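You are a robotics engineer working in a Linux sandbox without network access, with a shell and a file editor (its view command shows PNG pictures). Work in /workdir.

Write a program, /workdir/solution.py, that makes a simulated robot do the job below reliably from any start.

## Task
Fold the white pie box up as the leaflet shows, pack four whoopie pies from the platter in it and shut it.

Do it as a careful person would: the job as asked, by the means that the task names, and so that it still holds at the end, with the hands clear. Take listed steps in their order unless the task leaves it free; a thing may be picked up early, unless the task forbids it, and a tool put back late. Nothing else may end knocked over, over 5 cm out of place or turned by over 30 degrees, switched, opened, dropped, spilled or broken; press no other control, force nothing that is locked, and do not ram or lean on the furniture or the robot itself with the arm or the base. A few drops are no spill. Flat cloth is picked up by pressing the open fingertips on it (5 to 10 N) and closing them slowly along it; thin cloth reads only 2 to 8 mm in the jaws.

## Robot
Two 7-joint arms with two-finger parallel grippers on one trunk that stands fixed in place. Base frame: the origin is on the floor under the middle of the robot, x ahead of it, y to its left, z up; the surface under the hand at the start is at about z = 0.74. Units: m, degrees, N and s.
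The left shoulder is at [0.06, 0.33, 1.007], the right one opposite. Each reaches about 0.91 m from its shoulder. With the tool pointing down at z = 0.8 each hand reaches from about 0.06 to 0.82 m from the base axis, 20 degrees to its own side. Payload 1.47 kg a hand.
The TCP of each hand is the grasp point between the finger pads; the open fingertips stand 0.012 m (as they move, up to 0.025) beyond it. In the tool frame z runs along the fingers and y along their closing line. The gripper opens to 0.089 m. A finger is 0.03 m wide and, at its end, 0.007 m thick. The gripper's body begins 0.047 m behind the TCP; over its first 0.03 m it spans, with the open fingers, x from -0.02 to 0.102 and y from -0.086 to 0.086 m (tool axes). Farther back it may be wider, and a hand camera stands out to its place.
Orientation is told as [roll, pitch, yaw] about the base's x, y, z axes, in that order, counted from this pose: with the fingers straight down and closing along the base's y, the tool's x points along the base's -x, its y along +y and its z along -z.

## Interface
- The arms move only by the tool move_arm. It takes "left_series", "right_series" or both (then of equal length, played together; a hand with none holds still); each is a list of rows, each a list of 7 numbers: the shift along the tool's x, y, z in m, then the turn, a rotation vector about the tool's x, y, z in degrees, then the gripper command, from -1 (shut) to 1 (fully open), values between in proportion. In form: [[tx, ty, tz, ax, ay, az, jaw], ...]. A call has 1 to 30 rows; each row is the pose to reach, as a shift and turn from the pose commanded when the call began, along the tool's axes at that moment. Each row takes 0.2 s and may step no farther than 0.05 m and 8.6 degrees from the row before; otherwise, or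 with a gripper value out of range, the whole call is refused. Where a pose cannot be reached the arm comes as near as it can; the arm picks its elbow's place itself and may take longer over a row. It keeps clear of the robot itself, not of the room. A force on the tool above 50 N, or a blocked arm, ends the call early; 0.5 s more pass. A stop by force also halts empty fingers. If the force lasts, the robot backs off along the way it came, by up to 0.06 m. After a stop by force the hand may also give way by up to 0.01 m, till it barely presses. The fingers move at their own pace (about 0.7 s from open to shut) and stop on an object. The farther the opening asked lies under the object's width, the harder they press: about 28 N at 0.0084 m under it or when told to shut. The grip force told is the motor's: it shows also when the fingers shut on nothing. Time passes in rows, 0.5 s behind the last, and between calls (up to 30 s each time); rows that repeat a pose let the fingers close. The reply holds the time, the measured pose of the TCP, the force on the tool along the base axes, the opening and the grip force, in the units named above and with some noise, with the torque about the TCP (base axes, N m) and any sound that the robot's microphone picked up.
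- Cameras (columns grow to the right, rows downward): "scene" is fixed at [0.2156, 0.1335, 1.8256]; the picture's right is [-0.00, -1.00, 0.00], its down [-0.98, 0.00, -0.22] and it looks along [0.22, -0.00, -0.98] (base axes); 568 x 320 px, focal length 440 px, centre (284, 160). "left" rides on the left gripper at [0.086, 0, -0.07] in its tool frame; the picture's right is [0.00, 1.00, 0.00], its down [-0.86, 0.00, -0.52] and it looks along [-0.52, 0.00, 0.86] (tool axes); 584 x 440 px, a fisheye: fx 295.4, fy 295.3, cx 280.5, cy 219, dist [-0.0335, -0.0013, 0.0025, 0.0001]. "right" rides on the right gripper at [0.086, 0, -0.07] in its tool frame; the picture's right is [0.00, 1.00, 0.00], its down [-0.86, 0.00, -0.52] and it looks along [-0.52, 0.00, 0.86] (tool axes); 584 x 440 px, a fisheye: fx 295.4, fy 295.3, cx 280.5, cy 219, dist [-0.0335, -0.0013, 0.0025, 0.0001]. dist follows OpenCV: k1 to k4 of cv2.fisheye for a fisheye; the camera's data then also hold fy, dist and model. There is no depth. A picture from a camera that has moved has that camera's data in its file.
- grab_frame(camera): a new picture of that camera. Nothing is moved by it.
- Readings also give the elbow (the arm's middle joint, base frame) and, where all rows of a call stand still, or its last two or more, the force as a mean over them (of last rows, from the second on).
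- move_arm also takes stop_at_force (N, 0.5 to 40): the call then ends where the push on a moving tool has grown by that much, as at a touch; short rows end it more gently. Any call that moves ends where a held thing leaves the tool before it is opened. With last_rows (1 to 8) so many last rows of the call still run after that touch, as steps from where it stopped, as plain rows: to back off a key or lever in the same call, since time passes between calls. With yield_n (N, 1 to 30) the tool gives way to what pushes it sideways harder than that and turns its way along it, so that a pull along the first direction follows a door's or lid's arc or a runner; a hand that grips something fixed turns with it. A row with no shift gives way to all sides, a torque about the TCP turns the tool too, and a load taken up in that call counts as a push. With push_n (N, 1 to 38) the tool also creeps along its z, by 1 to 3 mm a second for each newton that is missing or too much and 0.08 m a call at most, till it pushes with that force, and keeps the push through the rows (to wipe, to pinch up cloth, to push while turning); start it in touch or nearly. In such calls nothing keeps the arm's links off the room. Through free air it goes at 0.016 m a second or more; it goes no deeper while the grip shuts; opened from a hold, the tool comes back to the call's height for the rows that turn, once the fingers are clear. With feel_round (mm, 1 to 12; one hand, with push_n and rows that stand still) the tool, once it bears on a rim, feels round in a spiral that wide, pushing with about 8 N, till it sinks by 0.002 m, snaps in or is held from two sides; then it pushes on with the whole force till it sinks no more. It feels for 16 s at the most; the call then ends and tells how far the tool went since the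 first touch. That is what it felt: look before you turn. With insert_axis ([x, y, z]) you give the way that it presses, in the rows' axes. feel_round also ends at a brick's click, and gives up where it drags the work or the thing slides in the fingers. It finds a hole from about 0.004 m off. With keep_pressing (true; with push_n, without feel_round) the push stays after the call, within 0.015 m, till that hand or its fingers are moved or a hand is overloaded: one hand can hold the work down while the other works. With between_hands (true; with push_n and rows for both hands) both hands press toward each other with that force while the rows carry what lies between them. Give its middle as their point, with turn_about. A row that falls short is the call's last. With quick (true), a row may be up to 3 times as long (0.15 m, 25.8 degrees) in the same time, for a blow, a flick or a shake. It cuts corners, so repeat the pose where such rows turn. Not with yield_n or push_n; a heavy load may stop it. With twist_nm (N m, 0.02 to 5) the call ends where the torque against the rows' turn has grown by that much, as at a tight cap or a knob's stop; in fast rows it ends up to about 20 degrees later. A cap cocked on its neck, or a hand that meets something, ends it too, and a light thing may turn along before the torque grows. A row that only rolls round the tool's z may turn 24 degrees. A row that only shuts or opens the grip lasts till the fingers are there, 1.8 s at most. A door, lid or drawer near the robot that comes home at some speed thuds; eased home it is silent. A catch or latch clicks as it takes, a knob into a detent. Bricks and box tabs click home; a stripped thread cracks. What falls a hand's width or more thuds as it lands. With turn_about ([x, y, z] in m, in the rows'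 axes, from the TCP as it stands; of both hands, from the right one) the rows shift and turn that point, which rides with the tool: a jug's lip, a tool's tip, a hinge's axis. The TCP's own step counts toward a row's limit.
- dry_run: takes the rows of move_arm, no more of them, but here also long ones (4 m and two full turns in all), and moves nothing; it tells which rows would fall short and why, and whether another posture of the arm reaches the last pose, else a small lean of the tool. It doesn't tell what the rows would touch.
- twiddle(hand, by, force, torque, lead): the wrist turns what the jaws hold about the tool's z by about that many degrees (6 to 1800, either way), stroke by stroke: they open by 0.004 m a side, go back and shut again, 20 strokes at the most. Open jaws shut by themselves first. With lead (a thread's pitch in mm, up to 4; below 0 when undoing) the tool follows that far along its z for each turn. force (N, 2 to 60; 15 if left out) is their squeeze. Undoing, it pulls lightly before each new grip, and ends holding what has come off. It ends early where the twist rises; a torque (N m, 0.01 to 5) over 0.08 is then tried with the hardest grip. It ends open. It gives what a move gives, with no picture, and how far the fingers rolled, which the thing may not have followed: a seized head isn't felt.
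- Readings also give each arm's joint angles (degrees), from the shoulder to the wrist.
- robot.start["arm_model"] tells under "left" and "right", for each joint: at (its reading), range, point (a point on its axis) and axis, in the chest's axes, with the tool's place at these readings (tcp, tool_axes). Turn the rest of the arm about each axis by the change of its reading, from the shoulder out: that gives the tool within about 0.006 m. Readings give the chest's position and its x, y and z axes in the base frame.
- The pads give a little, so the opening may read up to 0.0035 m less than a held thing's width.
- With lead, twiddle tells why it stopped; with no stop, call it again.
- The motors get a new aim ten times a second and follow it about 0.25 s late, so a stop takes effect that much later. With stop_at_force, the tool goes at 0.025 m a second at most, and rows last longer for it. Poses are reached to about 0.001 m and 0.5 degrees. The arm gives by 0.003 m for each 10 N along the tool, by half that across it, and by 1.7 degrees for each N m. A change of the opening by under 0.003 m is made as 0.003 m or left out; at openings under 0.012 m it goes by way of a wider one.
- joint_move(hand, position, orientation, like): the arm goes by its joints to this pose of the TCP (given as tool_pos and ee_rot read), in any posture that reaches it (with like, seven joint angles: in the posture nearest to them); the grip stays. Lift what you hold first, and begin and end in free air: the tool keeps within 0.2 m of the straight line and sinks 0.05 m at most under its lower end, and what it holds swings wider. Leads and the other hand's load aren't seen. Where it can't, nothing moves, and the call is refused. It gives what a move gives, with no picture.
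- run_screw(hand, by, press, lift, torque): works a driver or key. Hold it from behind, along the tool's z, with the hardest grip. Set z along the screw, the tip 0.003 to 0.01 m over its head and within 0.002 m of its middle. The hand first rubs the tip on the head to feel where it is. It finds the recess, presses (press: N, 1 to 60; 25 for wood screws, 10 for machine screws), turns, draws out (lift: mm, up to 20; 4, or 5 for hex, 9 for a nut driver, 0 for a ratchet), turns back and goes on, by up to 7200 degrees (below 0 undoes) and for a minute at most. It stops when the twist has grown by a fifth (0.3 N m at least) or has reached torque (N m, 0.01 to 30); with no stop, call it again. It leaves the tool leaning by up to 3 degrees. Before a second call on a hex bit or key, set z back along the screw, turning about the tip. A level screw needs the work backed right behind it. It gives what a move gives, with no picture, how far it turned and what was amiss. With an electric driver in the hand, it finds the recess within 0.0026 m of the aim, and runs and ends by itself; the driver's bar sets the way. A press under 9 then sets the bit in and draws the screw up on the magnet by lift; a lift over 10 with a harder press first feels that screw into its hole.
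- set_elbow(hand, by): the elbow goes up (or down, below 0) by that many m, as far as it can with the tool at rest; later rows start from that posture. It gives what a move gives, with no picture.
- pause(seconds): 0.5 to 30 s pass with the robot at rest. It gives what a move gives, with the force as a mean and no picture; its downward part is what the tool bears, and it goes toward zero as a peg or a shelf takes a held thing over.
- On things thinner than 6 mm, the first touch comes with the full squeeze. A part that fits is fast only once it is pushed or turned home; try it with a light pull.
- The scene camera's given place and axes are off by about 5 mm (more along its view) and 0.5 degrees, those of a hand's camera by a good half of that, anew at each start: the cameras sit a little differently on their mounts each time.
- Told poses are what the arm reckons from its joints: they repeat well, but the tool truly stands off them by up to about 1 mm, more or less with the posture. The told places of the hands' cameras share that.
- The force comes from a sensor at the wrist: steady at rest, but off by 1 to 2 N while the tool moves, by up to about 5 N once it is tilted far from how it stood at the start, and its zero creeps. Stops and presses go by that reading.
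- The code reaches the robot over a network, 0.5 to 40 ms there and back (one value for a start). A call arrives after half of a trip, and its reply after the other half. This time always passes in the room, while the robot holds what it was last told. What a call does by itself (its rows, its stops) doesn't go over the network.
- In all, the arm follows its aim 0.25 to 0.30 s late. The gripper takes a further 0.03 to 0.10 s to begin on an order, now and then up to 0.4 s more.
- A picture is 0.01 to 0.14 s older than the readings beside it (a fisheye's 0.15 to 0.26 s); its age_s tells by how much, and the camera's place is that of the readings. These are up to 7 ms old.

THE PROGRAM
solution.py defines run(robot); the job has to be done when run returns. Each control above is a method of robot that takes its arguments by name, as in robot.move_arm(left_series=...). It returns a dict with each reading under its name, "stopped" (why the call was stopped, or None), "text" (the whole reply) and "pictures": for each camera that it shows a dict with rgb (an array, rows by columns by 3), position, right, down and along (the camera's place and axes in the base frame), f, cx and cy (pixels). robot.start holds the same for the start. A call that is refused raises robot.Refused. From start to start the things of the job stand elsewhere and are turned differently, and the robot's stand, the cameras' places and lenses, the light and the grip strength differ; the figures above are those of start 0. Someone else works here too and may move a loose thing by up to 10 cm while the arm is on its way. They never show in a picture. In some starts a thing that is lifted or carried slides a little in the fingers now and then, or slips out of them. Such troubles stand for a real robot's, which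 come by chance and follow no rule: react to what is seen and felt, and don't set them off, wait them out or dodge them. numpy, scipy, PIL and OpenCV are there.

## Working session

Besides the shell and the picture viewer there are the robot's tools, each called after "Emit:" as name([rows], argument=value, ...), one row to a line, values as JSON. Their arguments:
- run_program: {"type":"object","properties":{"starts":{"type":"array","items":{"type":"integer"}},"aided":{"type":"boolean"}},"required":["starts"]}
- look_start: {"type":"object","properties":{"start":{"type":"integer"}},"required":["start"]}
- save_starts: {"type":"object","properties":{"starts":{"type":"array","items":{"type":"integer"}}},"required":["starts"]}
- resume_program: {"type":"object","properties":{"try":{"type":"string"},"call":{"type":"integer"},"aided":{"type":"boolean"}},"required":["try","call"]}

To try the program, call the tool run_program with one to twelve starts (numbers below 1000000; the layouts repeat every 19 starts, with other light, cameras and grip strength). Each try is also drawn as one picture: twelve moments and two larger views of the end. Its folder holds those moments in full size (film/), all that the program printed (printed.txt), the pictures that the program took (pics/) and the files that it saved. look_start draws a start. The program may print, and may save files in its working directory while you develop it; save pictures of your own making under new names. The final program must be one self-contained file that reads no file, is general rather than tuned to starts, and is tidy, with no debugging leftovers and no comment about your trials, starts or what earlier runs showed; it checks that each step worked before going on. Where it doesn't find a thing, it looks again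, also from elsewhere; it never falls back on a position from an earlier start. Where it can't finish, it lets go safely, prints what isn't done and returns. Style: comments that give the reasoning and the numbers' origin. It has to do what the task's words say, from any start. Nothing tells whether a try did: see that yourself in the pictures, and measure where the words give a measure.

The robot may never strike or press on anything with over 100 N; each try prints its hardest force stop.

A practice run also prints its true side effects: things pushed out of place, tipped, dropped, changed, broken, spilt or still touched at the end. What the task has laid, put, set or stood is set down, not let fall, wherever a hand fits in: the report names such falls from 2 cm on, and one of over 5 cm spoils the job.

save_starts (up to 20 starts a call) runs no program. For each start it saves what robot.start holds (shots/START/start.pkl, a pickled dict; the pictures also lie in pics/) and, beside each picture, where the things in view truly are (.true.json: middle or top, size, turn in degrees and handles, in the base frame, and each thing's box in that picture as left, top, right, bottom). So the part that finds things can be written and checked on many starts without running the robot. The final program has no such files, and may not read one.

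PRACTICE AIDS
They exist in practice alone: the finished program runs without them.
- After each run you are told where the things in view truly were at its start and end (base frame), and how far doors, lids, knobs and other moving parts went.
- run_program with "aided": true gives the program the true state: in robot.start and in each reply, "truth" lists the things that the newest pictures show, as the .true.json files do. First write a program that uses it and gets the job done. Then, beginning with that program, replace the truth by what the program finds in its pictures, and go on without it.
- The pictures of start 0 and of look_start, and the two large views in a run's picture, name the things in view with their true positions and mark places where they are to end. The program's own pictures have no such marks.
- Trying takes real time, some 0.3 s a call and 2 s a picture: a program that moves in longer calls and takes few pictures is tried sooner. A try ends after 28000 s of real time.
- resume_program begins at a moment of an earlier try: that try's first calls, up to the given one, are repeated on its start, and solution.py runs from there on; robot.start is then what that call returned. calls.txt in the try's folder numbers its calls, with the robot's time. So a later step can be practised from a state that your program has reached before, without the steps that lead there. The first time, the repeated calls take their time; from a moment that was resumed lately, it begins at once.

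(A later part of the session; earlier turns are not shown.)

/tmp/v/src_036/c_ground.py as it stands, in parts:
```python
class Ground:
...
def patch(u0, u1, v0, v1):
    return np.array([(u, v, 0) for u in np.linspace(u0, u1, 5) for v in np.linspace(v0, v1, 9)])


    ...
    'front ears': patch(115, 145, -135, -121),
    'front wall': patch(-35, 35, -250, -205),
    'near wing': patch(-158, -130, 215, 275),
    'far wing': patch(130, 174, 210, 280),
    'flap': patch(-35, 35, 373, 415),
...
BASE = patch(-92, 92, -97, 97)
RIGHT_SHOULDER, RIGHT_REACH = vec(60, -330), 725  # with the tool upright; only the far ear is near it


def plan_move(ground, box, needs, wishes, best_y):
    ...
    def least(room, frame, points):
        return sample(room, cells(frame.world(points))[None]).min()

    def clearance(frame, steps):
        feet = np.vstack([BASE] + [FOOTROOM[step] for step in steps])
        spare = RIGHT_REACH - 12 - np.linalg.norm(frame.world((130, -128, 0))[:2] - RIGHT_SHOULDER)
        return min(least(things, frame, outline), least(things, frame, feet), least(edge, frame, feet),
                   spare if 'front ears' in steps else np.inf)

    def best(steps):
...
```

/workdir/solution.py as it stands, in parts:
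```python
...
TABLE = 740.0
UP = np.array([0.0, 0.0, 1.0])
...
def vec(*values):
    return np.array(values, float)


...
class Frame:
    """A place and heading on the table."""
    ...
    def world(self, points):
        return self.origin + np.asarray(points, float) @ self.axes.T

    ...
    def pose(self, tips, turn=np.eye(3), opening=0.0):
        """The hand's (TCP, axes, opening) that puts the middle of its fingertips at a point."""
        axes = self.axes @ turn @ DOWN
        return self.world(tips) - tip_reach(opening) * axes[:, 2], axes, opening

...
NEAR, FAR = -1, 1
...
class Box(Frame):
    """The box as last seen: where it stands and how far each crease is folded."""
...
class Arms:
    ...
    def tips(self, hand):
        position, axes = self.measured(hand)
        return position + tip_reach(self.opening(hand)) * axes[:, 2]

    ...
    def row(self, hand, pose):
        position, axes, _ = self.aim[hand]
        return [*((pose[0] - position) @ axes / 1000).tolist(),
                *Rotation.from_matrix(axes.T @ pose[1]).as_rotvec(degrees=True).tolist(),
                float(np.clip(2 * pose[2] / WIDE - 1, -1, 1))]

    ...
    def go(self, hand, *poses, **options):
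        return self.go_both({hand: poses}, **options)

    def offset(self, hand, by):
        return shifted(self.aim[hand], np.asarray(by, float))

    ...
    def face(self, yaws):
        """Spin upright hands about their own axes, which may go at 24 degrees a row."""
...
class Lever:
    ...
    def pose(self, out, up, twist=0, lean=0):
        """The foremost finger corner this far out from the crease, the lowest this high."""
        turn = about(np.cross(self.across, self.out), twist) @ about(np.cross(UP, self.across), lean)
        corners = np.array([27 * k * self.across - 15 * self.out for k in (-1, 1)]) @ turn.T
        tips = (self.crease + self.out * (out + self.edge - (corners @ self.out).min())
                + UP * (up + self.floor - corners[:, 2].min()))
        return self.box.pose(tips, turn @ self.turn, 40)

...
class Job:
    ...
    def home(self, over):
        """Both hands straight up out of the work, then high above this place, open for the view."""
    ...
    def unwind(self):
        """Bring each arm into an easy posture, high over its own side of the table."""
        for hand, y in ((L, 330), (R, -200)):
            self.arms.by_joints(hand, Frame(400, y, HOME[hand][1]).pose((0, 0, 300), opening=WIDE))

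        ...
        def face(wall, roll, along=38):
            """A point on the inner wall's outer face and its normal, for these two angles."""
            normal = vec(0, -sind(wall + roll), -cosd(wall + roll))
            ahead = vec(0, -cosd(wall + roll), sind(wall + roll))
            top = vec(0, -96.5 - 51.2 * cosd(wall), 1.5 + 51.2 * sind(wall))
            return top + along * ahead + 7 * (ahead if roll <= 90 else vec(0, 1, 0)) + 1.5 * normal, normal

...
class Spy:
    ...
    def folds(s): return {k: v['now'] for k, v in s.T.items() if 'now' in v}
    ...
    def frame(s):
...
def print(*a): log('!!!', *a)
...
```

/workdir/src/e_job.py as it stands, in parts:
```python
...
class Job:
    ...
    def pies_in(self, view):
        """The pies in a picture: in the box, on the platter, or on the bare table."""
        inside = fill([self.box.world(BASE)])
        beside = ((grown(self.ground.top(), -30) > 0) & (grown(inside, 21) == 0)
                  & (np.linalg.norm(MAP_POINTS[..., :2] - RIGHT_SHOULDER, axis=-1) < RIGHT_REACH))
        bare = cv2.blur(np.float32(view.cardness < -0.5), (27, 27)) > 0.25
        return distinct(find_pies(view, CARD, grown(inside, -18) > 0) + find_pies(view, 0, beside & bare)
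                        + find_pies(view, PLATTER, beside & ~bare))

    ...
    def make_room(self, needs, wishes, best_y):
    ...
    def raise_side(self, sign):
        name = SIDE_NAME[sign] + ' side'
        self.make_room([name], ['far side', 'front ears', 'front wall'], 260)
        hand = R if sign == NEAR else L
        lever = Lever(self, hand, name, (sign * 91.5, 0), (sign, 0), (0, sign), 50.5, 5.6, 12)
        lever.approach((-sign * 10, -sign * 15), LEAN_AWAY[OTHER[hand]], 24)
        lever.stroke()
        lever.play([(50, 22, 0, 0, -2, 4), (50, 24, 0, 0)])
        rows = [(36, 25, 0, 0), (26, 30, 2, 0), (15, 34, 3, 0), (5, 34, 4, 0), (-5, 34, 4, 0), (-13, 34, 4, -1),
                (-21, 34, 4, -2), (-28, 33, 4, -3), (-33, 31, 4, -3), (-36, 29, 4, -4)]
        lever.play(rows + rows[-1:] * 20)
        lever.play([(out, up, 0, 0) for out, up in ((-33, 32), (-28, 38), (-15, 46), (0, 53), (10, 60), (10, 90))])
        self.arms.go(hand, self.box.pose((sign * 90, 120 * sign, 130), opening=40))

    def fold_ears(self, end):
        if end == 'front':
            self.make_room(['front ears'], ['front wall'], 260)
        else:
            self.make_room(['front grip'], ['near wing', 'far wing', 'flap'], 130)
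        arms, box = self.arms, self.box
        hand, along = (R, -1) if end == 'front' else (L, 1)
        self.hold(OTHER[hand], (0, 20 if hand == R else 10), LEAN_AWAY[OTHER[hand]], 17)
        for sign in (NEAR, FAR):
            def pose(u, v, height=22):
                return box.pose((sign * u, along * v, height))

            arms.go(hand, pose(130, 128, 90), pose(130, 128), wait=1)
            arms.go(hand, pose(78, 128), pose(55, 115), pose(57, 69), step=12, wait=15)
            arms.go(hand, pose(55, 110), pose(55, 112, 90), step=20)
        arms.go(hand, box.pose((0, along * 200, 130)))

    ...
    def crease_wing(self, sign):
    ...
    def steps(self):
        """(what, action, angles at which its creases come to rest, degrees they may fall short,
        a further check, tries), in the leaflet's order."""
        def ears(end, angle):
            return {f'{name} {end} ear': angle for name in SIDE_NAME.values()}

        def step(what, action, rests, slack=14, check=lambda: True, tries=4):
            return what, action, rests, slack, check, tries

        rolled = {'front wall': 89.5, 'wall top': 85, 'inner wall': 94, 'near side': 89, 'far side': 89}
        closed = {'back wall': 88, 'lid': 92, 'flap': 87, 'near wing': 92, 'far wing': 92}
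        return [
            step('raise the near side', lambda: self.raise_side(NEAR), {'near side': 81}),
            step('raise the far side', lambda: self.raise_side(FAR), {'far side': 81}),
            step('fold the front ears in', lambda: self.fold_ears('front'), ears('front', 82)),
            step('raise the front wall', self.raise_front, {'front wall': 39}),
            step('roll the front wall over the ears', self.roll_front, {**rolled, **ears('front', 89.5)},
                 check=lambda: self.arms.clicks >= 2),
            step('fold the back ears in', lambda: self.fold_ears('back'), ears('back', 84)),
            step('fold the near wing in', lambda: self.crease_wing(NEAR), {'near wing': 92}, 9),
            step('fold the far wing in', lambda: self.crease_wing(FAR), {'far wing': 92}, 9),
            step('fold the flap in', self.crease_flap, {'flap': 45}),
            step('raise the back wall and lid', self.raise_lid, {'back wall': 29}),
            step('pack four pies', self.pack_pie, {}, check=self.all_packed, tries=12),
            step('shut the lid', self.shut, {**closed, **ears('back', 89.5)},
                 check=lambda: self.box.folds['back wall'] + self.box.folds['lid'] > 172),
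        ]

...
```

```bash
cd /workdir && for d in runs/037_* runs/042_*; do echo $d $(grep -B1 -E '== (raise_side -1|crease_wing -1)' $d/log.txt | grep -E 'LOOK|SURVEY' | cut -c1-50 | tr '\n' ' ') '|' $(grep -E 'approach:740<(raise_side|crease_wing)' $d/log.txt | sed -E 's/.*\| ([lr]) (\[[^]]*\]).* (e[0-9]+).*/\1\3/' | tr '\n' ' ') ; done; for d in runs/042_start16 runs/042_start15; do grep -E 'LOOK' $d/log.txt | head -2 | cut -c1-220; done
cat > dev/reach.py <<'EOF'

def run(robot):
    job = Job(robot); arms = job.arms
    job.unwind()
    def test(paths):
        series = {h + '_series': [arms.row(h, p) for p in ps] for h, ps in paths.items()}
        try: r = robot.dry_run(**series)
        except robot.Refused as e: return 'REF ' + str(e)[:100]
        return r['text']
    first = True
    job.home((400, 260))
    print(arms.reply['right_joint angles'], arms.reply['left_joint angles'])
    for y in range(220, 341, 20):
        line = ''
        for x in range(190, 291, 10):
            F = Frame(x, y, 0)
            t = test({R: [F.pose((0, 0, 80), opening=40), F.pose((0, 0, 0), opening=40)]})
            if first: print(t); first = False
            m = re.findall(r'short by ([\d.]+) m', t)
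            line += ' %4s' % ('%d' % (1000 * max(map(float, m))) if m else '.')
            if m: last = t
        print('R y', y, line)
    print(last)
    job.home((390, 130)); arms.face({L: 180, R: -180})
    for y in range(330, 471, 20):
        line = ''
        for x in range(190, 291, 10):
            F = Frame(x, y, 180)
            t = test({L: [F.pose((0, 0, 80), opening=40), F.pose((0, 0, 0), opening=40)]})
            m = re.findall(r'short by ([\d.]+) m', t)
            line += ' %4s' % ('%d' % (1000 * max(map(float, m))) if m else '.')
            if m: last = t
        print('L y', y, line)
    print(last)
EOF
cat src/*.py dev/reach.py > solution.py
```

```text
runs/037_start1 #181 LOOK q 0.99 [425.2 130.7 0.6] err [0.1 0.3 | re1215 le1257 le1244 le1259
runs/037_start10 #182 LOOK q 0.97 [435.1 131. 0.4] err [1.9 1.2 | re1212 le1251 le1255 le1255
runs/037_start11 #187 LOOK q 0.93 [425.6 129.8 -0.2] err [1. 0.5 | re1199 le1255 le1249 le1257
runs/037_start13 #192 LOOK q 0.93 [435.3 131.2 0.6] err [-0. 0. | re1215 le1247 le1256 le1254
runs/037_start3 #181 LOOK q 0.97 [427.2 129.2 -0.8] err [-0.4 -1. | re1213 le1261 le1253 le1256
runs/037_start4 #207 LOOK q 0.99 [474.7 132. -0. ] err [-0.5 0. | re1185 le1256 le1285 le1232
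runs/037_start6 #183 LOOK q 0.99 [424.7 130.7 0.5] err [1.3 0.9 | re1228 le1273 le1243 le1258
runs/037_start8 #190 LOOK q 0.99 [426.8 132.4 -0.3] err [-0.1 0. | re1225 le1262 le1249 le1257
runs/042_start0 #168 LOOK q 0.99 [425.6 131. 0.6] err [0.2 0.8 | re1180 le1225 le1292 le1233
runs/042_start14 #194 LOOK q 0.98 [425.8 132.5 -0.4] err [ 0.2 1. | re1195 le1232 le1295 le1229
runs/042_start15 #180 LOOK q 0.98 [406.1 129.1 -1.4] err [-1.8 -0. | re1194 le1252 le1196 le1097
runs/042_start16 #182 LOOK q 0.96 [375. 132.8 0.3] err [0.8 2. #194 LOOK q 0.96 [375.2 132.9 0.3] err [0.9 2. #206 LOOK q 0.96 [375.3 132.9 0.3] err [1.1 2.1 #218 LOOK q 0.96 [375. 133. 0.3] err [0.7 2.1 | re1200 le1255 le890 le887 le887 le888
runs/042_start17 #190 LOOK q 0.95 [485.6 130.8 -0.2] err [0.2 1.2 | re1142 le1195 le1304 le1198
runs/042_start18 #30 LOOK q 1.0 [398.9 263.8 -4.9] err [ 0.9 -0.2 #38 LOOK q 0.99 [399. 263.9 -4.9] err [ 1. -0.1 #46 LOOK q 1.0 [399.1 264. -4.9] err [ 1.1 0. | re1180 re1179 re1181 re1179
runs/042_start20 #181 LOOK q 1.0 [426.4 130.6 -0.4] err [ 0. 0. | re1189 le1233 le1294 le1230
runs/042_start22 #183 LOOK q 0.97 [427.2 129.4 -0.9] err [-0.3 1. | re1189 le1238 le1296 le1226
runs/042_start23 #204 LOOK q 0.98 [479. 131.4 -0.1] err [-0.4 2. | re1153 le1218 le1304 le1203
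runs/042_start30 #183 LOOK q 0.98 [434.8 130.4 -0.1] err [1.2 0.3 | re1177 le1231 le1297 le1227
#22 LOOK q 0.98 [385.8 251.3  -0.5] err [1.1 1.  0.4] {} clicks 0 t28  J [  -2  -28  -14  136   -7   72 -157] [  52   24    6   80   -3   77 -121]
#44 LOOK q 0.98 [385.8 251.7  -0.5] err [0.4 1.3 0.4] {'near side': (81, 81.0), 'near front ear': (0, -4.3), 'near back ear': (0, -4.3)} clicks 0 t67  J [   1  -28  -15  136   -7   71 -155] [  51   23    8   80   -3   77
#22 LOOK q 1.0 [391.8 253.   -1.8] err [-2.2  0.6 -0.6] {} clicks 0 t25  J [   1  -25  -16  134   -8   71 -156] [  49   26    9   76   -4   78 -121]
#44 LOOK q 0.99 [391.5 252.9  -1.9] err [-2.3  0.3 -0.8] {'near side': (80, 80.9), 'near front ear': (0, -3.7), 'near back ear': (0, -3.6)} clicks 0 t64  J [   6  -27  -20  134   -9   72 -153] [  48   24   11   78   -5  
```

Emit:
run_program(starts=[18], aided=true)

```text
start 18: the program ran to its end; ended at 18 s after 173 calls; force stops 0; side effects: none; picture: runs/043_start18/film.png
truly, at the start (base frame, m): white pie box middle [0.373, 0.286, 0.741], turned -17.0 degrees; whoopie pie middle [0.406, -0.194, 0.766], turned -11.0 degrees; white pie box inside top [0.374, 0.287, 0.743], turned -17.0 degrees; whoopie pie middle [0.437, -0.072, 0.766], turned -151.0 degrees; whoopie pie middle [0.482, -0.152, 0.766], turned 59.0 degrees; whoopie pie middle [0.362, -0.114, 0.766], turned -81.0 degrees; white pie box right front ear middle [0.45, 0.134, 0.741], turned to -0.0 degrees (shut 90.0, open 0.0); platter middle [0.422, -0.133, 0.746], turned -151.0 degrees; white pie box front wall middle [0.338, 0.169, 0.741], turned to -0.0 degrees (shut 90.0, open 0.0); white pie box right side middle [0.486, 0.252, 0.741], turned to 0.0 degrees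 (shut 90.0, open 0.0); white pie box wall top middle [0.329, 0.141, 0.741], turned to -0.0 degrees (shut 90.0, open 0.0); white pie box inner wall middle [0.321, 0.114, 0.741], turned to 0.0 degrees (shut 90.0, open 0.0); white pie box left front ear middle [0.226, 0.203, 0.741], turned to -0.0 degrees (shut 90.0, open 0.0); white pie box right back ear middle [0.521, 0.368, 0.741], turned to 0.0 degrees (shut 90.0, open 0.0); white pie box left side middle [0.261, 0.32, 0.741], turned to 0.0 degrees (shut 90.0, open 0.0); leaflet middle [0.734, 0.229, 0.873], turned -75.0 degrees
truly, at the end (base frame, m): white pie box middle [0.373, 0.286, 0.741], turned -17.0 degrees; whoopie pie middle [0.406, -0.194, 0.766], turned -11.0 degrees; white pie box inside top [0.374, 0.287, 0.743], turned -17.0 degrees; whoopie pie middle [0.437, -0.072, 0.766], turned -151.0 degrees; whoopie pie middle [0.482, -0.152, 0.766], turned 59.0 degrees; whoopie pie middle [0.362, -0.114, 0.766], turned -81.0 degrees; white pie box back wall middle [0.409, 0.403, 0.741], turned to -0.0 degrees (shut 90.0, open 0.0); white pie box inner wall middle [0.321, 0.114, 0.741], turned to 0.0 degrees (shut 90.0, open 0.0); white pie box right front ear middle [0.45, 0.134, 0.741], turned to -0.0 degrees (shut 90.0, open 0.0); white pie box right side middle [0.486, 0.252, 0.741], turned to 0.0 degrees (shut 90.0, open 0.0); white pie box wall top middle [0.329, 0.141, 0.741], turned to -0.0 degrees (shut 90.0, open 0.0); white pie box left side middle [0.261, 0.32, 0.741], turned to 0.0 degrees (shut 90.0, open 0.0); white pie box front wall middle [0.338, 0.169, 0.741], turned to -0.0 degrees (shut 90.0, open 0.0); white pie box right back ear middle [0.521, 0.368, 0.741], turned to 0.0 degrees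 (shut 90.0, open 0.0); white pie box left back ear middle [0.297, 0.436, 0.741], turned to 0.0 degrees (shut 90.0, open 0.0); platter middle [0.422, -0.133, 0.746], turned -151.0 degrees
truly, parts that move: white pie box right front ear turns from 90 (shut) to 0 (open) degrees: -0 at the start, -0 to -0 on the way, -0 at the end; white pie box front wall turns from 90 (shut) to 0 (open) degrees: -0 at the start, -0 to -0 on the way, -0 at the end; white pie box right side turns from 90 (shut) to 0 (open) degrees: 0 at the start, 0 to 0 on the way, 0 at the end; white pie box wall top turns from 90 (shut) to 0 (open) degrees: -0 at the start, -0 to -0 on the way, -0 at the end; white pie box inner wall turns from 90 (shut) to 0 (open) degrees: 0 at the start, 0 to 0 on the way, 0 at the end; white pie box left front ear turns from 90 (shut) to 0 (open) degrees: -0 at the start, -0 to -0 on the way, -0 at the end; white pie box right back ear turns from 90 (shut) to 0 (open) degrees: 0 at the start, 0 to 0 on the way, 0 at the end; white pie box left side turns from 90 (shut) to 0 (open) degrees: 0 at the start, 0 to 0 on the way, 0 at the end
[61.5, 26.5, -7.9, 75.1, 3.6, 78.5, -126.3] [9.5, -25.6, -23.4, 132.9, -10.4, 71.2, -153.4]
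every row is in reach
R y 220     .    .    .    .    .    .    .    .    .    .    .
R y 240     .    .    .    .    .    .    .    .    .    .    .
R y 260    13    .    .    .    .    .    .    .    .    .    .
R y 280    28   22   14    6    .    .    .    .    .    .    .
R y 300    45   36   28   19    8    .    .    .    .    .    .
R y 320    55   47   38   27   15   20    .    .    .    .    .
R y 340    62   52   42   29   15   20    .    .    .    .    .
right hand would fall short: row 2 (row 2: the arm would meet the robot's body; short by 0.02 m and 0.0 degrees; no clear posture reaches the last pose from here; it does with the tool turned by [11.0, 11.0, 0.0] degrees about the base axes)
L y 330     5   75   61   41   24    .    .    .    .    .    .
L y 350     4   71   58   41   11    .    .    .    .    .    .
L y 370    80   67   51   31    8    .    .    .    .    .    .
L y 390    71   57   39   11    .    .    .    .    .    .    .
L y 410    56   41   24    .    .    .    .    .    .    .    .
L y 430    35   10    .    .    .    .    .    .    .    .    .
L y 450     5    .    .    .    .    .    .    .    .    .    .
L y 470     .    .    .    .    .    .    .    .    .    .    .
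left hand would fall short: row 2 (row 2: the arm would meet the robot's body; short by 0.005 m and 0.0 degrees; another posture of the arm reaches the last pose)
```

```bash
cd /workdir && cp -r src /tmp/v/src_042 && python - <<'EOF'
p='src/c_ground.py'; s=open(p).read()
s=s.replace("""    'front wall': patch(-35, 35, -250, -205),
""","""    'front wall': patch(-35, 35, -250, -205),
    'back ears': patch(115, 145, 121, 135),
""")
s=s.replace("""RIGHT_SHOULDER, RIGHT_REACH = vec(60, -330), 725  # with the tool upright; only the far ear is near it
""","""SHOULDER = {L: vec(60, 330), R: vec(60, -330)}
LONGEST_REACH = 725  # from a shoulder to upright fingers on the table
# Steps that come near the limits of reach: (point in the box's frame, shoulder, least and greatest
# distance). An arm can't fold closer than 180 mm to its shoulder, and the right hand's camera,
# 102 mm behind its fingers, must pass the left shoulder at 83 mm; 12 to 15 mm are kept in hand.
REACH = {
    'near side': ((-270, 0, 0), L, 95, np.inf),
    'front ears': ((130, -128, 0), R, 0, LONGEST_REACH - 12),
    'back ears': ((-130, 128, 0), L, 195, np.inf),
    'near wing': ((-156, 245, 0), L, 195, np.inf),
}
""")
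s=s.replace("""        spare = RIGHT_REACH - 12 - np.linalg.norm(frame.world((130, -128, 0))[:2] - RIGHT_SHOULDER)
        return min(least(things, frame, outline), least(things, frame, feet), least(edge, frame, feet),
                   spare if 'front ears' in steps else np.inf)
""","""        spare = [least(things, frame, outline), least(things, frame, feet), least(edge, frame, feet)]
        for point, hand, shortest, longest in (REACH[step] for step in steps if step in REACH):
            distance = np.linalg.norm(frame.world(point)[:2] - SHOULDER[hand])
            spare += [distance - shortest, longest - distance]
        return min(spare)
""")
open(p,'w').write(s)
p='src/e_job.py'; s=open(p).read()
s=s.replace("- RIGHT_SHOULDER, axis=-1) < RIGHT_REACH))","- SHOULDER[R], axis=-1) < LONGEST_REACH))")
s=s.replace("self.make_room(['front grip'], ['near wing', 'far wing', 'flap'], 130)","self.make_room(['back ears', 'front grip'], ['near wing', 'far wing', 'flap'], 130)")
open(p,'w').write(s)
EOF
cat > dev/reach2.py <<'EOF'

class Ghost(Arms):
    def __init__(s, real):
        s.robot = real.robot; s.reply = dict(real.reply); s.aim = dict(real.aim); s.pressing = set(); s.clicks = 0; s.rows = []
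    def measured(s, hand): return s.aim[hand][:2]
    def opening(s, hand): return max(3, s.aim[hand][2])
    def give(s, hand): return np.zeros((3, 3))
    def touch(s, hand, depth=15):
        h = s.tips(hand)[2] - TABLE
        s.go(hand, s.offset(hand, -min(depth, h) * UP)); return 0
    def play(s, paths, **o):
        import sys
        f = sys._getframe(1); w = []
        while f and len(w) < 2:
            if f.f_code.co_qualname.split('.')[0] in ('Job', 'Lever'): w.append('%s:%d' % (f.f_code.co_name, f.f_lineno))
            f = f.f_back
        n = max(map(len, paths.values()))
        for k in range(n):
            for h, p in paths.items(): s.aim[h] = p[min(k, len(p) - 1)]
            s.rows.append((dict(s.aim), '<'.join(w), k == n - 1))
        return False
def run(robot):
    job = Job(robot); real = job.arms
    job.unwind()
    job.confirm = lambda h: None; job.make_room = lambda *a: None
    def ok(F, step):
        if step not in REACH: return True
        p, h, a, b = REACH[step]; d = np.linalg.norm(F.world(p)[:2] - SHOULDER[h]); return a + 3 < d < b - 3
    A = [('near side', lambda: job.raise_side(NEAR)), ('far side', lambda: job.raise_side(FAR)), ('front ears', lambda: job.fold_ears('front')), ('front wall', job.raise_front), ('roll', job.roll_front)]
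    B = [('back ears', lambda: job.fold_ears('back')), ('near wing', lambda: job.crease_wing(NEAR)), ('far wing', lambda: job.crease_wing(FAR)), ('flap', job.crease_flap), ('lid', job.raise_lid), ('shut', job.shut)]
    for steps, y0 in ((A, 260), (B, 130)):
        for x, dy in itertools.product((370, 430, 490), (-25, 45)):
            job.arms = real; job.home((x, y0 + dy))
            for yaw in (-10, 10):
                for name, act in steps:
                    job.box = Box(x, y0 + dy, yaw); job.box.folds['front wall'] = 39.
                    if not ok(job.box, name): continue
                    g = job.arms = Ghost(real); act()
                    keep = []; last = real.aim
                    def dist(a, b): return max(max(np.linalg.norm(a[h][0] - b[h][0]), 3 * np.degrees(Rotation.from_matrix(a[h][1].T @ b[h][1]).magnitude())) for h in (L, R))
                    for thr in (20, 30, 40, 55, 70, 90, 120):
                        keep = []; last = real.aim
                        for r in g.rows:
                            d = dist(last, r[0])
                            if d > 3 * thr or (r[2] and d > thr): keep.append(r); last = r[0]
                        if len(keep) <= 30: break
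                    try: t = robot.dry_run(**{h + '_series': [real.row(h, r[0][h]) for r in keep[:30]] for h in (L, R)})['text']
                    except robot.Refused as e: t = 'REF ' + str(e)
                    if 'every row is in reach' not in t:
                        m = re.search(r'\(row (\d+)', t)
                        print((x, y0 + dy, yaw), name, m and keep[int(m[1]) - 1][1], t[:200].replace('would fall short', '').replace('\n', ' '))
EOF
cat src/*.py dev/reach2.py > solution.py
```

```text
(no output)
```

Emit:
run_program(starts=[17], aided=true)

```text
start 17: the program ran to its end; ended at 50 s after 151 calls; force stops 0; side effects: none; picture: runs/044_start17/film.png
truly, at the start (base frame, m): white pie box middle [0.504, 0.289, 0.741], turned -2.0 degrees; whoopie pie middle [0.57, -0.162, 0.766], turned -21.0 degrees; white pie box inside top [0.504, 0.291, 0.743], turned -2.0 degrees; whoopie pie middle [0.572, -0.076, 0.766], turned -91.0 degrees; whoopie pie middle [0.662, -0.164, 0.766], turned 49.0 degrees; whoopie pie middle [0.664, -0.078, 0.766], turned 119.0 degrees; platter middle [0.617, -0.12, 0.746], turned -91.0 degrees; white pie box left front ear middle [0.382, 0.172, 0.741], turned to -0.0 degrees (shut 90.0, open 0.0); white pie box front wall middle [0.499, 0.167, 0.741], turned to -0.0 degrees (shut 90.0, open 0.0); white pie box left side middle [0.387, 0.294, 0.741], turned to 0.0 degrees (shut 90.0, open 0.0); white pie box inner wall middle [0.496, 0.11, 0.741], turned to 0.0 degrees (shut 90.0, open 0.0); white pie box wall top middle [0.498, 0.138, 0.741], turned to -0.0 degrees (shut 90.0, open 0.0); white pie box right front ear middle [0.616, 0.162, 0.741], turned to -0.0 degrees (shut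 90.0, open 0.0); white pie box left back ear middle [0.392, 0.416, 0.741], turned to 0.0 degrees (shut 90.0, open 0.0); white pie box right side middle [0.621, 0.285, 0.741], turned to 0.0 degrees (shut 90.0, open 0.0); white pie box back wall middle [0.509, 0.412, 0.741], turned to -0.0 degrees (shut 90.0, open 0.0)
truly, at the end (base frame, m): white pie box middle [0.504, 0.289, 0.741], turned -2.0 degrees; whoopie pie middle [0.57, -0.162, 0.766], turned -21.0 degrees; white pie box inside top [0.504, 0.291, 0.743], turned -2.0 degrees; whoopie pie middle [0.572, -0.076, 0.766], turned -91.0 degrees; whoopie pie middle [0.662, -0.164, 0.766], turned 49.0 degrees; whoopie pie middle [0.664, -0.078, 0.766], turned 119.0 degrees; white pie box inner wall middle [0.496, 0.11, 0.741], turned to 0.0 degrees (shut 90.0, open 0.0); white pie box wall top middle [0.498, 0.138, 0.741], turned to -0.0 degrees (shut 90.0, open 0.0); white pie box back wall middle [0.509, 0.412, 0.741], turned to -0.0 degrees (shut 90.0, open 0.0); white pie box front wall middle [0.499, 0.167, 0.741], turned to -0.0 degrees (shut 90.0, open 0.0); white pie box left back ear middle [0.392, 0.416, 0.741], turned to 0.0 degrees (shut 90.0, open 0.0); white pie box left side middle [0.387, 0.294, 0.741], turned to 0.0 degrees (shut 90.0, open 0.0); white pie box left front ear middle [0.382, 0.172, 0.741], turned to -0.0 degrees (shut 90.0, open 0.0); white pie box right back ear middle [0.625, 0.406, 0.741], turned to 0.0 degrees (shut 90.0, open 0.0); white pie box right side middle [0.621, 0.285, 0.741], turned to 0.0 degrees (shut 90.0, open 0.0); white pie box right front ear middle [0.616, 0.162, 0.741], turned to -0.0 degrees (shut 90.0, open 0.0)
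truly, parts that move: white pie box left front ear turns from 90 (shut) to 0 (open) degrees: -0 at the start, -0 to -0 on the way, -0 at the end; white pie box front wall turns from 90 (shut) to 0 (open) degrees: -0 at the start, -0 to -0 on the way, -0 at the end; white pie box left side turns from 90 (shut) to 0 (open) degrees: 0 at the start, 0 to 0 on the way, 0 at the end; white pie box inner wall turns from 90 (shut) to 0 (open) degrees: 0 at the start, 0 to 0 on the way, 0 at the end; white pie box wall top turns from 90 (shut) to 0 (open) degrees: -0 at the start, -0 to -0 on the way, -0 at the end; white pie box right front ear turns from 90 (shut) to 0 (open) degrees: -0 at the start, -0 to -0 on the way, -0 at the end; white pie box left back ear turns from 90 (shut) to 0 (open) degrees: 0 at the start, 0 to 0 on the way, 0 at the end; white pie box right side turns from 90 (shut) to 0 (open) degrees: 0 at the start, 0 to 0 on the way, 0 at the end
hort by 0.0 m and 104.0 degrees; another posture of the arm reaches the last pose)
(490, 105, 10) flap crease_flap:1126 left hand : row 9, 10, 11, 12, 13, 14, 15, 16, 17, 18, 19, 20, 21, 22, 23, 24 (row 9: joint 7 at its end (1 is at the shoulder); short by 0.0 m and 74.0 degrees; another posture of the
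(490, 105, 10) lid raise_lid:1139 left hand : row 9, 10, 11, 12, 13, 14, 15, 16, 17, 18, 19, 20, 21, 22, 23, 24, 25, 26, 27 (row 9: joint 7 at its end (1 is at the shoulder); short by 0.0 m and 74.0 degrees; another po
(490, 105, 10) shut shut:1238 left hand : row 5, 6, 7, 8, 9, 10, 11, 12, 13, 14, 15, 16, 17, 18, 19, 20, 21, 22, 23, 24 (row 5: joint 7 at its end (1 is at the shoulder); short by 0.0 m and 69.0 degrees; another po
(490, 175, -10) near wing crease_wing:1108 right hand : row 9, 10, 11, 12, 13, 14, 15, 16, 17, 18, 19, 20, 21, 22, 23, 24, 25 (row 9: joint 7 at its end (1 is at the shoulder); short by 0.002 m and 105.0 degrees; no clear postu
(490, 175, -10) flap crease_flap:1126 left hand : row 9, 10, 11, 12, 13, 14, 15, 16, 17, 18, 19, 20, 21, 22, 23, 24 (row 9: joint 7 at its end (1 is at the shoulder); short by 0.0 m and 82.0 degrees; another posture of the
(490, 175, -10) lid raise_lid:1139 left hand : row 9, 10, 11, 12, 13, 14, 15, 16, 17, 18, 19, 20, 21, 22, 23, 24, 25, 26, 27 (row 9: joint 7 at its end (1 is at the shoulder); short by 0.0 m and 82.0 degrees; another po
(490, 175, -10) shut shut:1238 left hand : row 5, 6, 7, 8, 9, 10, 11, 12, 13, 14, 15, 16, 17, 18, 19, 20, 21, 22, 23, 24 (row 5: joint 7 at its end (1 is at the shoulder); short by 0.0 m and 78.0 degrees; another po
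(490, 175, 10) near wing crease_wing:1108 right hand : row 9, 10, 11, 12, 13, 14 (row 9: joint 7 at its end (1 is at the shoulder); short by 0.002 m and 105.0 degrees; another posture of the arm reaches the last pose)
(490, 175, 10) flap crease_flap:1126 left hand : row 9, 10, 11, 12, 13, 14, 15, 16, 17, 18, 19, 20, 21, 22, 23, 24 (row 9: joint 7 at its end (1 is at the shoulder); short by 0.0 m and 82.0 degrees; another posture of the
(490, 175, 10) lid raise_lid:1139 left hand : row 9, 10, 11, 12, 13, 14, 15, 16, 17, 18, 19, 20, 21, 22, 23, 24, 25, 26, 27 (row 9: joint 7 at its end (1 is at the shoulder); short by 0.0 m and 82.0 degrees; another po
(490, 175, 10) shut shut:1238 left hand : row 5, 6, 7, 8, 9, 10, 11, 12, 13, 14, 15, 16, 17, 18, 19, 20, 21, 22, 23, 24 (row 5: joint 7 at its end (1 is at the shoulder); short by 0.0 m and 78.0 degrees; another po
```

```bash
cd /workdir && grep -v 'joint 7' runs/044_start17/printed.txt | cut -c1-260 | head -30; python - <<'EOF'
p='dev/reach2.py'; s=open(p).read()
s=s.replace("if d > 3 * thr or (r[2] and d > thr):","if d > 3 * thr or (r[2] and d > thr) or max(Rotation.from_matrix(last[h][1].T @ r[0][h][1]).magnitude() for h in (L, R)) > 1.2:")
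s=s.replace("print((x, y0 + dy, yaw), name, m and keep[int(m[1]) - 1][1], t[:200].replace('would fall short', '').replace('\\n', ' '))","print((x, y0 + dy, yaw), name, m and keep[int(m[1]) - 1][1], re.sub(r'row [\\d, ]+\\(', '(', t.replace('would fall short', '').replace('\\n', ' '))[:130], file=out, flush=True)")
s=s.replace("    job = Job(robot); real","    out = open('out.txt', 'w'); job = Job(robot); real")
open(p,'w').write(s)
EOF
cat src/*.py dev/reach2.py > solution.py
```

```text
(490, 305, -10) near side hold:922<approach:758 left hand : row 9, 10, 11, 12, 13, 14, 15, 16, 17, 18, 19, 20 (row 9: the arm would meet the other arm; short by 0.0 m and 21.0 degrees; another posture of the arm reaches the last pos
(490, 305, 10) near side hold:922<approach:758 left hand : row 8 (row 8: the arm would meet the other arm; short by 0.0 m and 21.0 degrees; another posture of the arm reaches the last pose) right hand : row 6, 7, 8 
(490, 305, 10) roll roll_front:1094 right hand : row 26, 27, 28 (row 26: the arm is stretched; short by 0.023 m and 0.0 degrees; no clear posture reaches the last pose from here; it does with the tool turned by [30.0, 5.
(370, 105, -10) near wing crease_wing:1108 right hand : row 9, 10, 11, 12, 13, 14, 15, 16, 17, 18, 19, 20, 21, 22, 23, 24, 25 (row 9: joint 1, 7 at its end (1 is at the shoulder); short by 0.002 m and 83.0 degrees; another post
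(370, 105, -10) flap crease_flap:1126 left hand : row 9, 10, 11, 12, 13, 14, 15, 16, 17, 18, 19, 20, 21, 22, 23, 24 (row 9: joint 2, 7 at its end (1 is at the shoulder); short by 0.0 m and 45.0 degrees; another posture of 
(370, 105, -10) lid raise_lid:1139 left hand : row 9, 10, 11, 16, 17, 18, 19, 20, 21, 22, 23, 24, 25, 26, 27 (row 9: joint 2, 7 at its end (1 is at the shoulder); short by 0.0 m and 45.0 degrees; another posture of the 
(370, 105, -10) shut shut:1238 left hand : row 5, 6, 7, 10, 11, 12, 13, 14, 15, 16, 17, 18, 19, 20, 21, 22, 23, 24 (row 5: the arm would meet the robot's body; short by 0.0 m and 40.0 degrees; another posture of the
(370, 105, 10) flap crease_flap:1126 left hand : row 9, 10, 11, 12, 13, 14, 15, 16, 17, 18, 19, 20, 21, 22, 23, 24 (row 9: joint 2, 7 at its end (1 is at the shoulder); short by 0.0 m and 45.0 degrees; another posture of 
(370, 105, 10) lid raise_lid:1139 left hand : row 9, 10, 11, 16, 17, 18, 19, 20, 21, 22, 23, 24, 25, 26, 27 (row 9: joint 2, 7 at its end (1 is at the shoulder); short by 0.0 m and 45.0 degrees; another posture of the 
(370, 105, 10) shut shut:1238 left hand : row 5, 6, 7, 10, 11, 12, 13, 14, 15, 16, 17, 18, 20, 21, 22, 23, 24 (row 5: the arm would meet the robot's body; short by 0.0 m and 40.0 degrees; another posture of the arm
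(370, 175, -10) flap crease_flap:1126 left hand : row 9, 10, 11, 12, 13, 14, 15, 16, 17, 18, 19, 20, 21, 22, 23, 24 (row 9: the arm would meet the robot's body; short by 0.0 m and 58.0 degrees; another posture of the arm r
(370, 175, -10) lid raise_lid:1139 left hand : row 9, 10, 11, 12, 13, 14, 15, 16, 17, 18, 19, 20, 21, 22, 23, 24, 25, 26, 27 (row 9: the arm would meet the robot's body; short by 0.0 m and 58.0 degrees; another posture 
(370, 175, -10) shut shut:1238 left hand : row 5, 6, 7, 8, 9, 10, 11, 12, 13, 14, 15, 16, 17, 18, 19, 20, 21, 22, 23, 24 (row 5: joint 2, 7 at its end (1 is at the shoulder); short by 0.0 m and 53.0 degrees; another
(370, 175, 10) flap crease_flap:1126 left hand : row 9, 10, 11, 12, 13, 14, 15, 16, 17, 18, 19, 20, 21, 22, 23, 24 (row 9: the arm would meet the robot's body; short by 0.0 m and 58.0 degrees; another posture of the arm r
(370, 175, 10) lid raise_lid:1139 left hand : row 9, 10, 11, 12, 13, 14, 15, 16, 17, 18, 19, 20, 21, 22, 23, 24, 25, 26, 27 (row 9: the arm would meet the robot's body; short by 0.0 m and 58.0 degrees; another posture 
(370, 175, 10) shut shut:1238 left hand : row 5, 6, 7, 8, 9, 10, 11, 12, 13, 14, 15, 16, 17, 18, 19, 20, 21, 22, 23, 24 (row 5: joint 2, 7 at its end (1 is at the shoulder); short by 0.0 m and 53.0 degrees; another
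(430, 105, -10) flap crease_flap:1126 left hand : row 9, 10, 11, 12, 13, 14, 15, 16, 17, 18, 19, 20, 21, 22, 23, 24 (row 9: the arm would meet the robot's body; short by 0.0 m and 60.0 degrees; another posture of the arm r
(430, 105, -10) lid raise_lid:1139 left hand : row 9, 10, 11, 12, 13, 14, 15, 16, 17, 18, 19, 20, 21, 22, 23, 24, 25, 26, 27 (row 9: the arm would meet the robot's body; short by 0.0 m and 60.0 degrees; another posture 
(430, 105, -10) shut shut:1238 left hand : row 5, 6, 7, 8, 9, 10, 11, 12, 13, 14, 15, 16, 17, 18, 19, 20, 21, 22, 23, 24 (row 5: the arm would meet the robot's body; short by 0.0 m and 55.0 degrees; another posture 
(430, 105, 10) flap crease_flap:1126 left hand : row 9, 10, 11, 12, 13, 14, 15, 16, 17, 18, 19, 20, 21, 22, 23, 24 (row 9: the arm would meet the robot's body; short by 0.0 m and 60.0 degrees; another posture of the arm r
(430, 105, 10) lid raise_lid:1139 left hand : row 9, 10, 11, 12, 13, 14, 15, 16, 17, 18, 19, 20, 21, 22, 23, 24, 25, 26, 27 (row 9: the arm would meet the robot's body; short by 0.0 m and 60.0 degrees; another posture 
(430, 105, 10) shut shut:1238 left hand : row 5, 6, 7, 8, 9, 10, 11, 12, 13, 14, 15, 16, 17, 18, 19, 20, 21, 22, 23, 24 (row 5: the arm would meet the robot's body; short by 0.0 m and 55.0 degrees; another posture 
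(430, 175, -10) shut shut:1238 left hand : row 5, 6, 7, 8, 9, 10, 11, 12, 13, 14, 15, 16, 17, 18, 19, 20, 21, 22, 23, 24 (row 5: the arm would meet the robot's body; short by 0.0 m and 66.0 degrees; another posture 
(430, 175, 10) shut shut:1238 left hand : row 5, 6, 7, 8, 9, 10, 11, 12, 13, 14, 15, 16, 17, 18, 19, 20, 21, 22, 23, 24 (row 5: the arm would meet the robot's body; short by 0.0 m and 66.0 degrees; another posture 
```

Emit:
run_program(starts=[17], aided=true)

```text
start 17: the program ran to its end; ended at 58 s after 151 calls; force stops 0; side effects: none; picture: runs/045_start17/film.png
truly, at the start (base frame, m): white pie box middle [0.504, 0.289, 0.741], turned -2.0 degrees; whoopie pie middle [0.57, -0.162, 0.766], turned -21.0 degrees; white pie box inside top [0.504, 0.291, 0.743], turned -2.0 degrees; whoopie pie middle [0.572, -0.076, 0.766], turned -91.0 degrees; whoopie pie middle [0.662, -0.164, 0.766], turned 49.0 degrees; whoopie pie middle [0.664, -0.078, 0.766], turned 119.0 degrees; platter middle [0.617, -0.12, 0.746], turned -91.0 degrees; white pie box left front ear middle [0.382, 0.172, 0.741], turned to -0.0 degrees (shut 90.0, open 0.0); white pie box front wall middle [0.499, 0.167, 0.741], turned to -0.0 degrees (shut 90.0, open 0.0); white pie box left side middle [0.387, 0.294, 0.741], turned to 0.0 degrees (shut 90.0, open 0.0); white pie box inner wall middle [0.496, 0.11, 0.741], turned to 0.0 degrees (shut 90.0, open 0.0); white pie box wall top middle [0.498, 0.138, 0.741], turned to -0.0 degrees (shut 90.0, open 0.0); white pie box right front ear middle [0.616, 0.162, 0.741], turned to -0.0 degrees (shut 90.0, open 0.0); white pie box left back ear middle [0.392, 0.416, 0.741], turned to 0.0 degrees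 (shut 90.0, open 0.0); white pie box right side middle [0.621, 0.285, 0.741], turned to 0.0 degrees (shut 90.0, open 0.0); white pie box back wall middle [0.509, 0.412, 0.741], turned to -0.0 degrees (shut 90.0, open 0.0)
truly, at the end (base frame, m): white pie box middle [0.504, 0.289, 0.741], turned -2.0 degrees; whoopie pie middle [0.57, -0.162, 0.766], turned -21.0 degrees; white pie box inside top [0.504, 0.291, 0.743], turned -2.0 degrees; whoopie pie middle [0.572, -0.076, 0.766], turned -91.0 degrees; whoopie pie middle [0.662, -0.164, 0.766], turned 49.0 degrees; whoopie pie middle [0.664, -0.078, 0.766], turned 119.0 degrees; white pie box inner wall middle [0.496, 0.11, 0.741], turned to 0.0 degrees (shut 90.0, open 0.0); white pie box wall top middle [0.498, 0.138, 0.741], turned to -0.0 degrees (shut 90.0, open 0.0); white pie box back wall middle [0.509, 0.412, 0.741], turned to -0.0 degrees (shut 90.0, open 0.0); white pie box front wall middle [0.499, 0.167, 0.741], turned to -0.0 degrees (shut 90.0, open 0.0); white pie box left back ear middle [0.392, 0.416, 0.741], turned to 0.0 degrees (shut 90.0, open 0.0); white pie box left side middle [0.387, 0.294, 0.741], turned to 0.0 degrees (shut 90.0, open 0.0); white pie box left front ear middle [0.382, 0.172, 0.741], turned to -0.0 degrees (shut 90.0, open 0.0); white pie box right back ear middle [0.625, 0.406, 0.741], turned to 0.0 degrees (shut 90.0, open 0.0); white pie box right side middle [0.621, 0.285, 0.741], turned to 0.0 degrees (shut 90.0, open 0.0); white pie box right front ear middle [0.616, 0.162, 0.741], turned to -0.0 degrees (shut 90.0, open 0.0)
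truly, parts that move: white pie box left front ear turns from 90 (shut) to 0 (open) degrees: -0 at the start, -0 to -0 on the way, -0 at the end; white pie box front wall turns from 90 (shut) to 0 (open) degrees: -0 at the start, -0 to -0 on the way, -0 at the end; white pie box left side turns from 90 (shut) to 0 (open) degrees: 0 at the start, 0 to 0 on the way, 0 at the end; white pie box inner wall turns from 90 (shut) to 0 (open) degrees: 0 at the start, 0 to 0 on the way, 0 at the end; white pie box wall top turns from 90 (shut) to 0 (open) degrees: -0 at the start, -0 to -0 on the way, -0 at the end; white pie box right front ear turns from 90 (shut) to 0 (open) degrees: -0 at the start, -0 to -0 on the way, -0 at the end; white pie box left back ear turns from 90 (shut) to 0 (open) degrees: 0 at the start, 0 to 0 on the way, 0 at the end; white pie box right side turns from 90 (shut) to 0 (open) degrees: 0 at the start, 0 to 0 on the way, 0 at the end
```

```bash
cd /workdir && cat runs/045_start17/out.txt | cut -c1-200
```

```text
(490, 305, -10) near side hold:922<approach:758 left hand : (row 9: the arm would meet the other arm; short by 0.0 m and 21.0 degrees; another posture of the arm reaches the last
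(490, 305, 10) near side hold:922<approach:758 left hand : (row 8: the arm would meet the other arm; short by 0.0 m and 21.0 degrees; another posture of the arm reaches the last
(490, 305, 10) roll roll_front:1094 right hand : (row 26: the arm is stretched; short by 0.023 m and 0.0 degrees; no clear posture reaches the last pose from here; it
(370, 105, -10) near wing crease_wing:1108 right hand : (row 9: joint 1, 7 at its end (1 is at the shoulder); short by 0.002 m and 83.0 degrees; another posture of the arm r
(370, 105, -10) flap crease_flap:1126 left hand : (row 9: joint 2, 7 at its end (1 is at the shoulder); short by 0.0 m and 45.0 degrees; another posture of the arm reac
(370, 105, -10) lid raise_lid:1139 left hand : (row 9: joint 2, 7 at its end (1 is at the shoulder); short by 0.0 m and 45.0 degrees; another posture of the arm reac
(370, 105, -10) shut shut:1238 left hand : (row 5: the arm would meet the robot's body; short by 0.0 m and 40.0 degrees; another posture of the arm reaches the l
(370, 105, 10) flap crease_flap:1126 left hand : (row 9: joint 2, 7 at its end (1 is at the shoulder); short by 0.0 m and 45.0 degrees; another posture of the arm reac
(370, 105, 10) lid raise_lid:1139 left hand : (row 9: joint 2, 7 at its end (1 is at the shoulder); short by 0.0 m and 45.0 degrees; another posture of the arm reac
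(370, 105, 10) shut shut:1238 left hand : (row 5: the arm would meet the robot's body; short by 0.0 m and 40.0 degrees; another posture of the arm reaches the l
(370, 175, -10) near wing crease_wing:1108 right hand : (row 9: joint 7 at its end (1 is at the shoulder); short by 0.0 m and 86.0 degrees; another posture of the arm reache
(370, 175, -10) flap crease_flap:1126 left hand : (row 9: the arm would meet the robot's body; short by 0.0 m and 58.0 degrees; another posture of the arm reaches the l
(370, 175, -10) lid raise_lid:1139 left hand : (row 9: the arm would meet the robot's body; short by 0.0 m and 58.0 degrees; another posture of the arm reaches the l
(370, 175, -10) shut shut:1238 left hand : (row 5: joint 2, 7 at its end (1 is at the shoulder); short by 0.0 m and 53.0 degrees; another posture of the arm reac
(370, 175, 10) flap crease_flap:1126 left hand : (row 9: the arm would meet the robot's body; short by 0.0 m and 58.0 degrees; another posture of the arm reaches the l
(370, 175, 10) lid raise_lid:1139 left hand : (row 9: the arm would meet the robot's body; short by 0.0 m and 58.0 degrees; another posture of the arm reaches the l
(370, 175, 10) shut shut:1238 left hand : (row 5: joint 2, 7 at its end (1 is at the shoulder); short by 0.0 m and 53.0 degrees; another posture of the arm reac
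(430, 105, -10) near wing crease_wing:1108 right hand : (row 9: joint 7 at its end (1 is at the shoulder); short by 0.0 m and 94.0 degrees; another posture of the arm reache
(430, 105, -10) flap crease_flap:1126 left hand : (row 9: the arm would meet the robot's body; short by 0.0 m and 60.0 degrees; another posture of the arm reaches the l
(430, 105, -10) lid raise_lid:1139 left hand : (row 9: the arm would meet the robot's body; short by 0.0 m and 60.0 degrees; another posture of the arm reaches the l
(430, 105, -10) shut shut:1238 left hand : (row 5: the arm would meet the robot's body; short by 0.0 m and 55.0 degrees; another posture of the arm reaches the l
(430, 105, 10) flap crease_flap:1126 left hand : (row 9: the arm would meet the robot's body; short by 0.0 m and 60.0 degrees; another posture of the arm reaches the l
(430, 105, 10) lid raise_lid:1139 left hand : (row 9: the arm would meet the robot's body; short by 0.0 m and 60.0 degrees; another posture of the arm reaches the l
(430, 105, 10) shut shut:1238 left hand : (row 5: the arm would meet the robot's body; short by 0.0 m and 55.0 degrees; another posture of the arm reaches the l
(430, 175, -10) near wing crease_wing:1108 right hand : (row 9: joint 7 at its end (1 is at the shoulder); short by 0.001 m and 95.0 degrees; another posture of the arm reac
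(430, 175, -10) flap crease_flap:1126 left hand : (row 9: joint 7 at its end (1 is at the shoulder); short by 0.0 m and 70.0 degrees; another posture of the arm reaches
(430, 175, -10) lid raise_lid:1139 left hand : (row 9: joint 7 at its end (1 is at the shoulder); short by 0.0 m and 70.0 degrees; another posture of the arm reaches
(430, 175, -10) shut shut:1238 left hand : (row 5: the arm would meet the robot's body; short by 0.0 m and 66.0 degrees; another posture of the arm reaches the l
(430, 175, 10) flap crease_flap:1126 left hand : (row 9: joint 7 at its end (1 is at the shoulder); short by 0.0 m and 70.0 degrees; another posture of the arm reaches
(430, 175, 10) lid raise_lid:1139 left hand : (row 9: joint 7 at its end (1 is at the shoulder); short by 0.0 m and 70.0 degrees; another posture of the arm reaches
(430, 175, 10) shut shut:1238 left hand : (row 5: the arm would meet the robot's body; short by 0.0 m and 66.0 degrees; another posture of the arm reaches the l
(490, 105, -10) near wing crease_wing:1108 right hand : (row 9: joint 7 at its end (1 is at the shoulder); short by 0.0 m and 104.0 degrees; another posture of the arm reach
(490, 105, -10) flap crease_flap:1126 left hand : (row 9: joint 7 at its end (1 is at the shoulder); short by 0.0 m and 74.0 degrees; another posture of the arm reaches
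(490, 105, -10) lid raise_lid:1139 left hand : (row 9: joint 7 at its end (1 is at the shoulder); short by 0.0 m and 74.0 degrees; another posture of the arm reaches
(490, 105, -10) shut shut:1238 left hand : (row 5: joint 7 at its end (1 is at the shoulder); short by 0.0 m and 69.0 degrees; another posture of the arm reaches
(490, 105, 10) near wing crease_wing:1108 right hand : (row 9: joint 7 at its end (1 is at the shoulder); short by 0.0 m and 104.0 degrees; another posture of the arm reach
(490, 105, 10) flap crease_flap:1126 left hand : (row 9: joint 7 at its end (1 is at the shoulder); short by 0.0 m and 74.0 degrees; another posture of the arm reaches
(490, 105, 10) lid raise_lid:1139 left hand : (row 9: joint 7 at its end (1 is at the shoulder); short by 0.0 m and 74.0 degrees; another posture of the arm reaches
(490, 105, 10) shut shut:1238 left hand : (row 5: joint 7 at its end (1 is at the shoulder); short by 0.0 m and 69.0 degrees; another posture of the arm reaches
(490, 175, -10) near wing crease_wing:1108 right hand : (row 9: joint 7 at its end (1 is at the shoulder); short by 0.0 m and 106.0 degrees; no clear posture reaches the las
(490, 175, -10) flap crease_flap:1126 left hand : (row 9: joint 7 at its end (1 is at the shoulder); short by 0.0 m and 82.0 degrees; another posture of the arm reaches
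(490, 175, -10) lid raise_lid:1139 left hand : (row 9: joint 7 at its end (1 is at the shoulder); short by 0.0 m and 82.0 degrees; another posture of the arm reaches
(490, 175, -10) shut shut:1238 left hand : (row 5: joint 7 at its end (1 is at the shoulder); short by 0.0 m and 78.0 degrees; another posture of the arm reaches
(490, 175, 10) near wing crease_wing:1108 right hand : (row 9: joint 7 at its end (1 is at the shoulder); short by 0.0 m and 106.0 degrees; another posture of the arm reach
(490, 175, 10) flap crease_flap:1126 left hand : (row 9: joint 7 at its end (1 is at the shoulder); short by 0.0 m and 82.0 degrees; another posture of the arm reaches
(490, 175, 10) lid raise_lid:1139 left hand : (row 9: joint 7 at its end (1 is at the shoulder); short by 0.0 m and 82.0 degrees; another posture of the arm reaches
(490, 175, 10) shut shut:1238 left hand : (row 5: joint 7 at its end (1 is at the shoulder); short by 0.0 m and 78.0 degrees; another posture of the arm reaches
```

```bash
cd /workdir && python - <<'EOF'
p='dev/reach2.py'; s=open(p).read()
s=s.replace("((A, 260), (B, 130))","((B, 130),)")
s=s.replace("""            for yaw in (-10, 10):
                for name, act in steps:
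""","""            for name, act in steps:
                real.face({'near wing': {L: 180, R: -180}, 'flap': {L: 270, R: 0}, 'lid': {L: 270, R: 0}, 'shut': {L: 270, R: -270}}.get(name, {L: 35, R: 0}))
                for yaw in (-10, 10):
""")
open(p,'w').write(s)
EOF
cat src/*.py dev/reach2.py > solution.py
```

```text
(no output)
```

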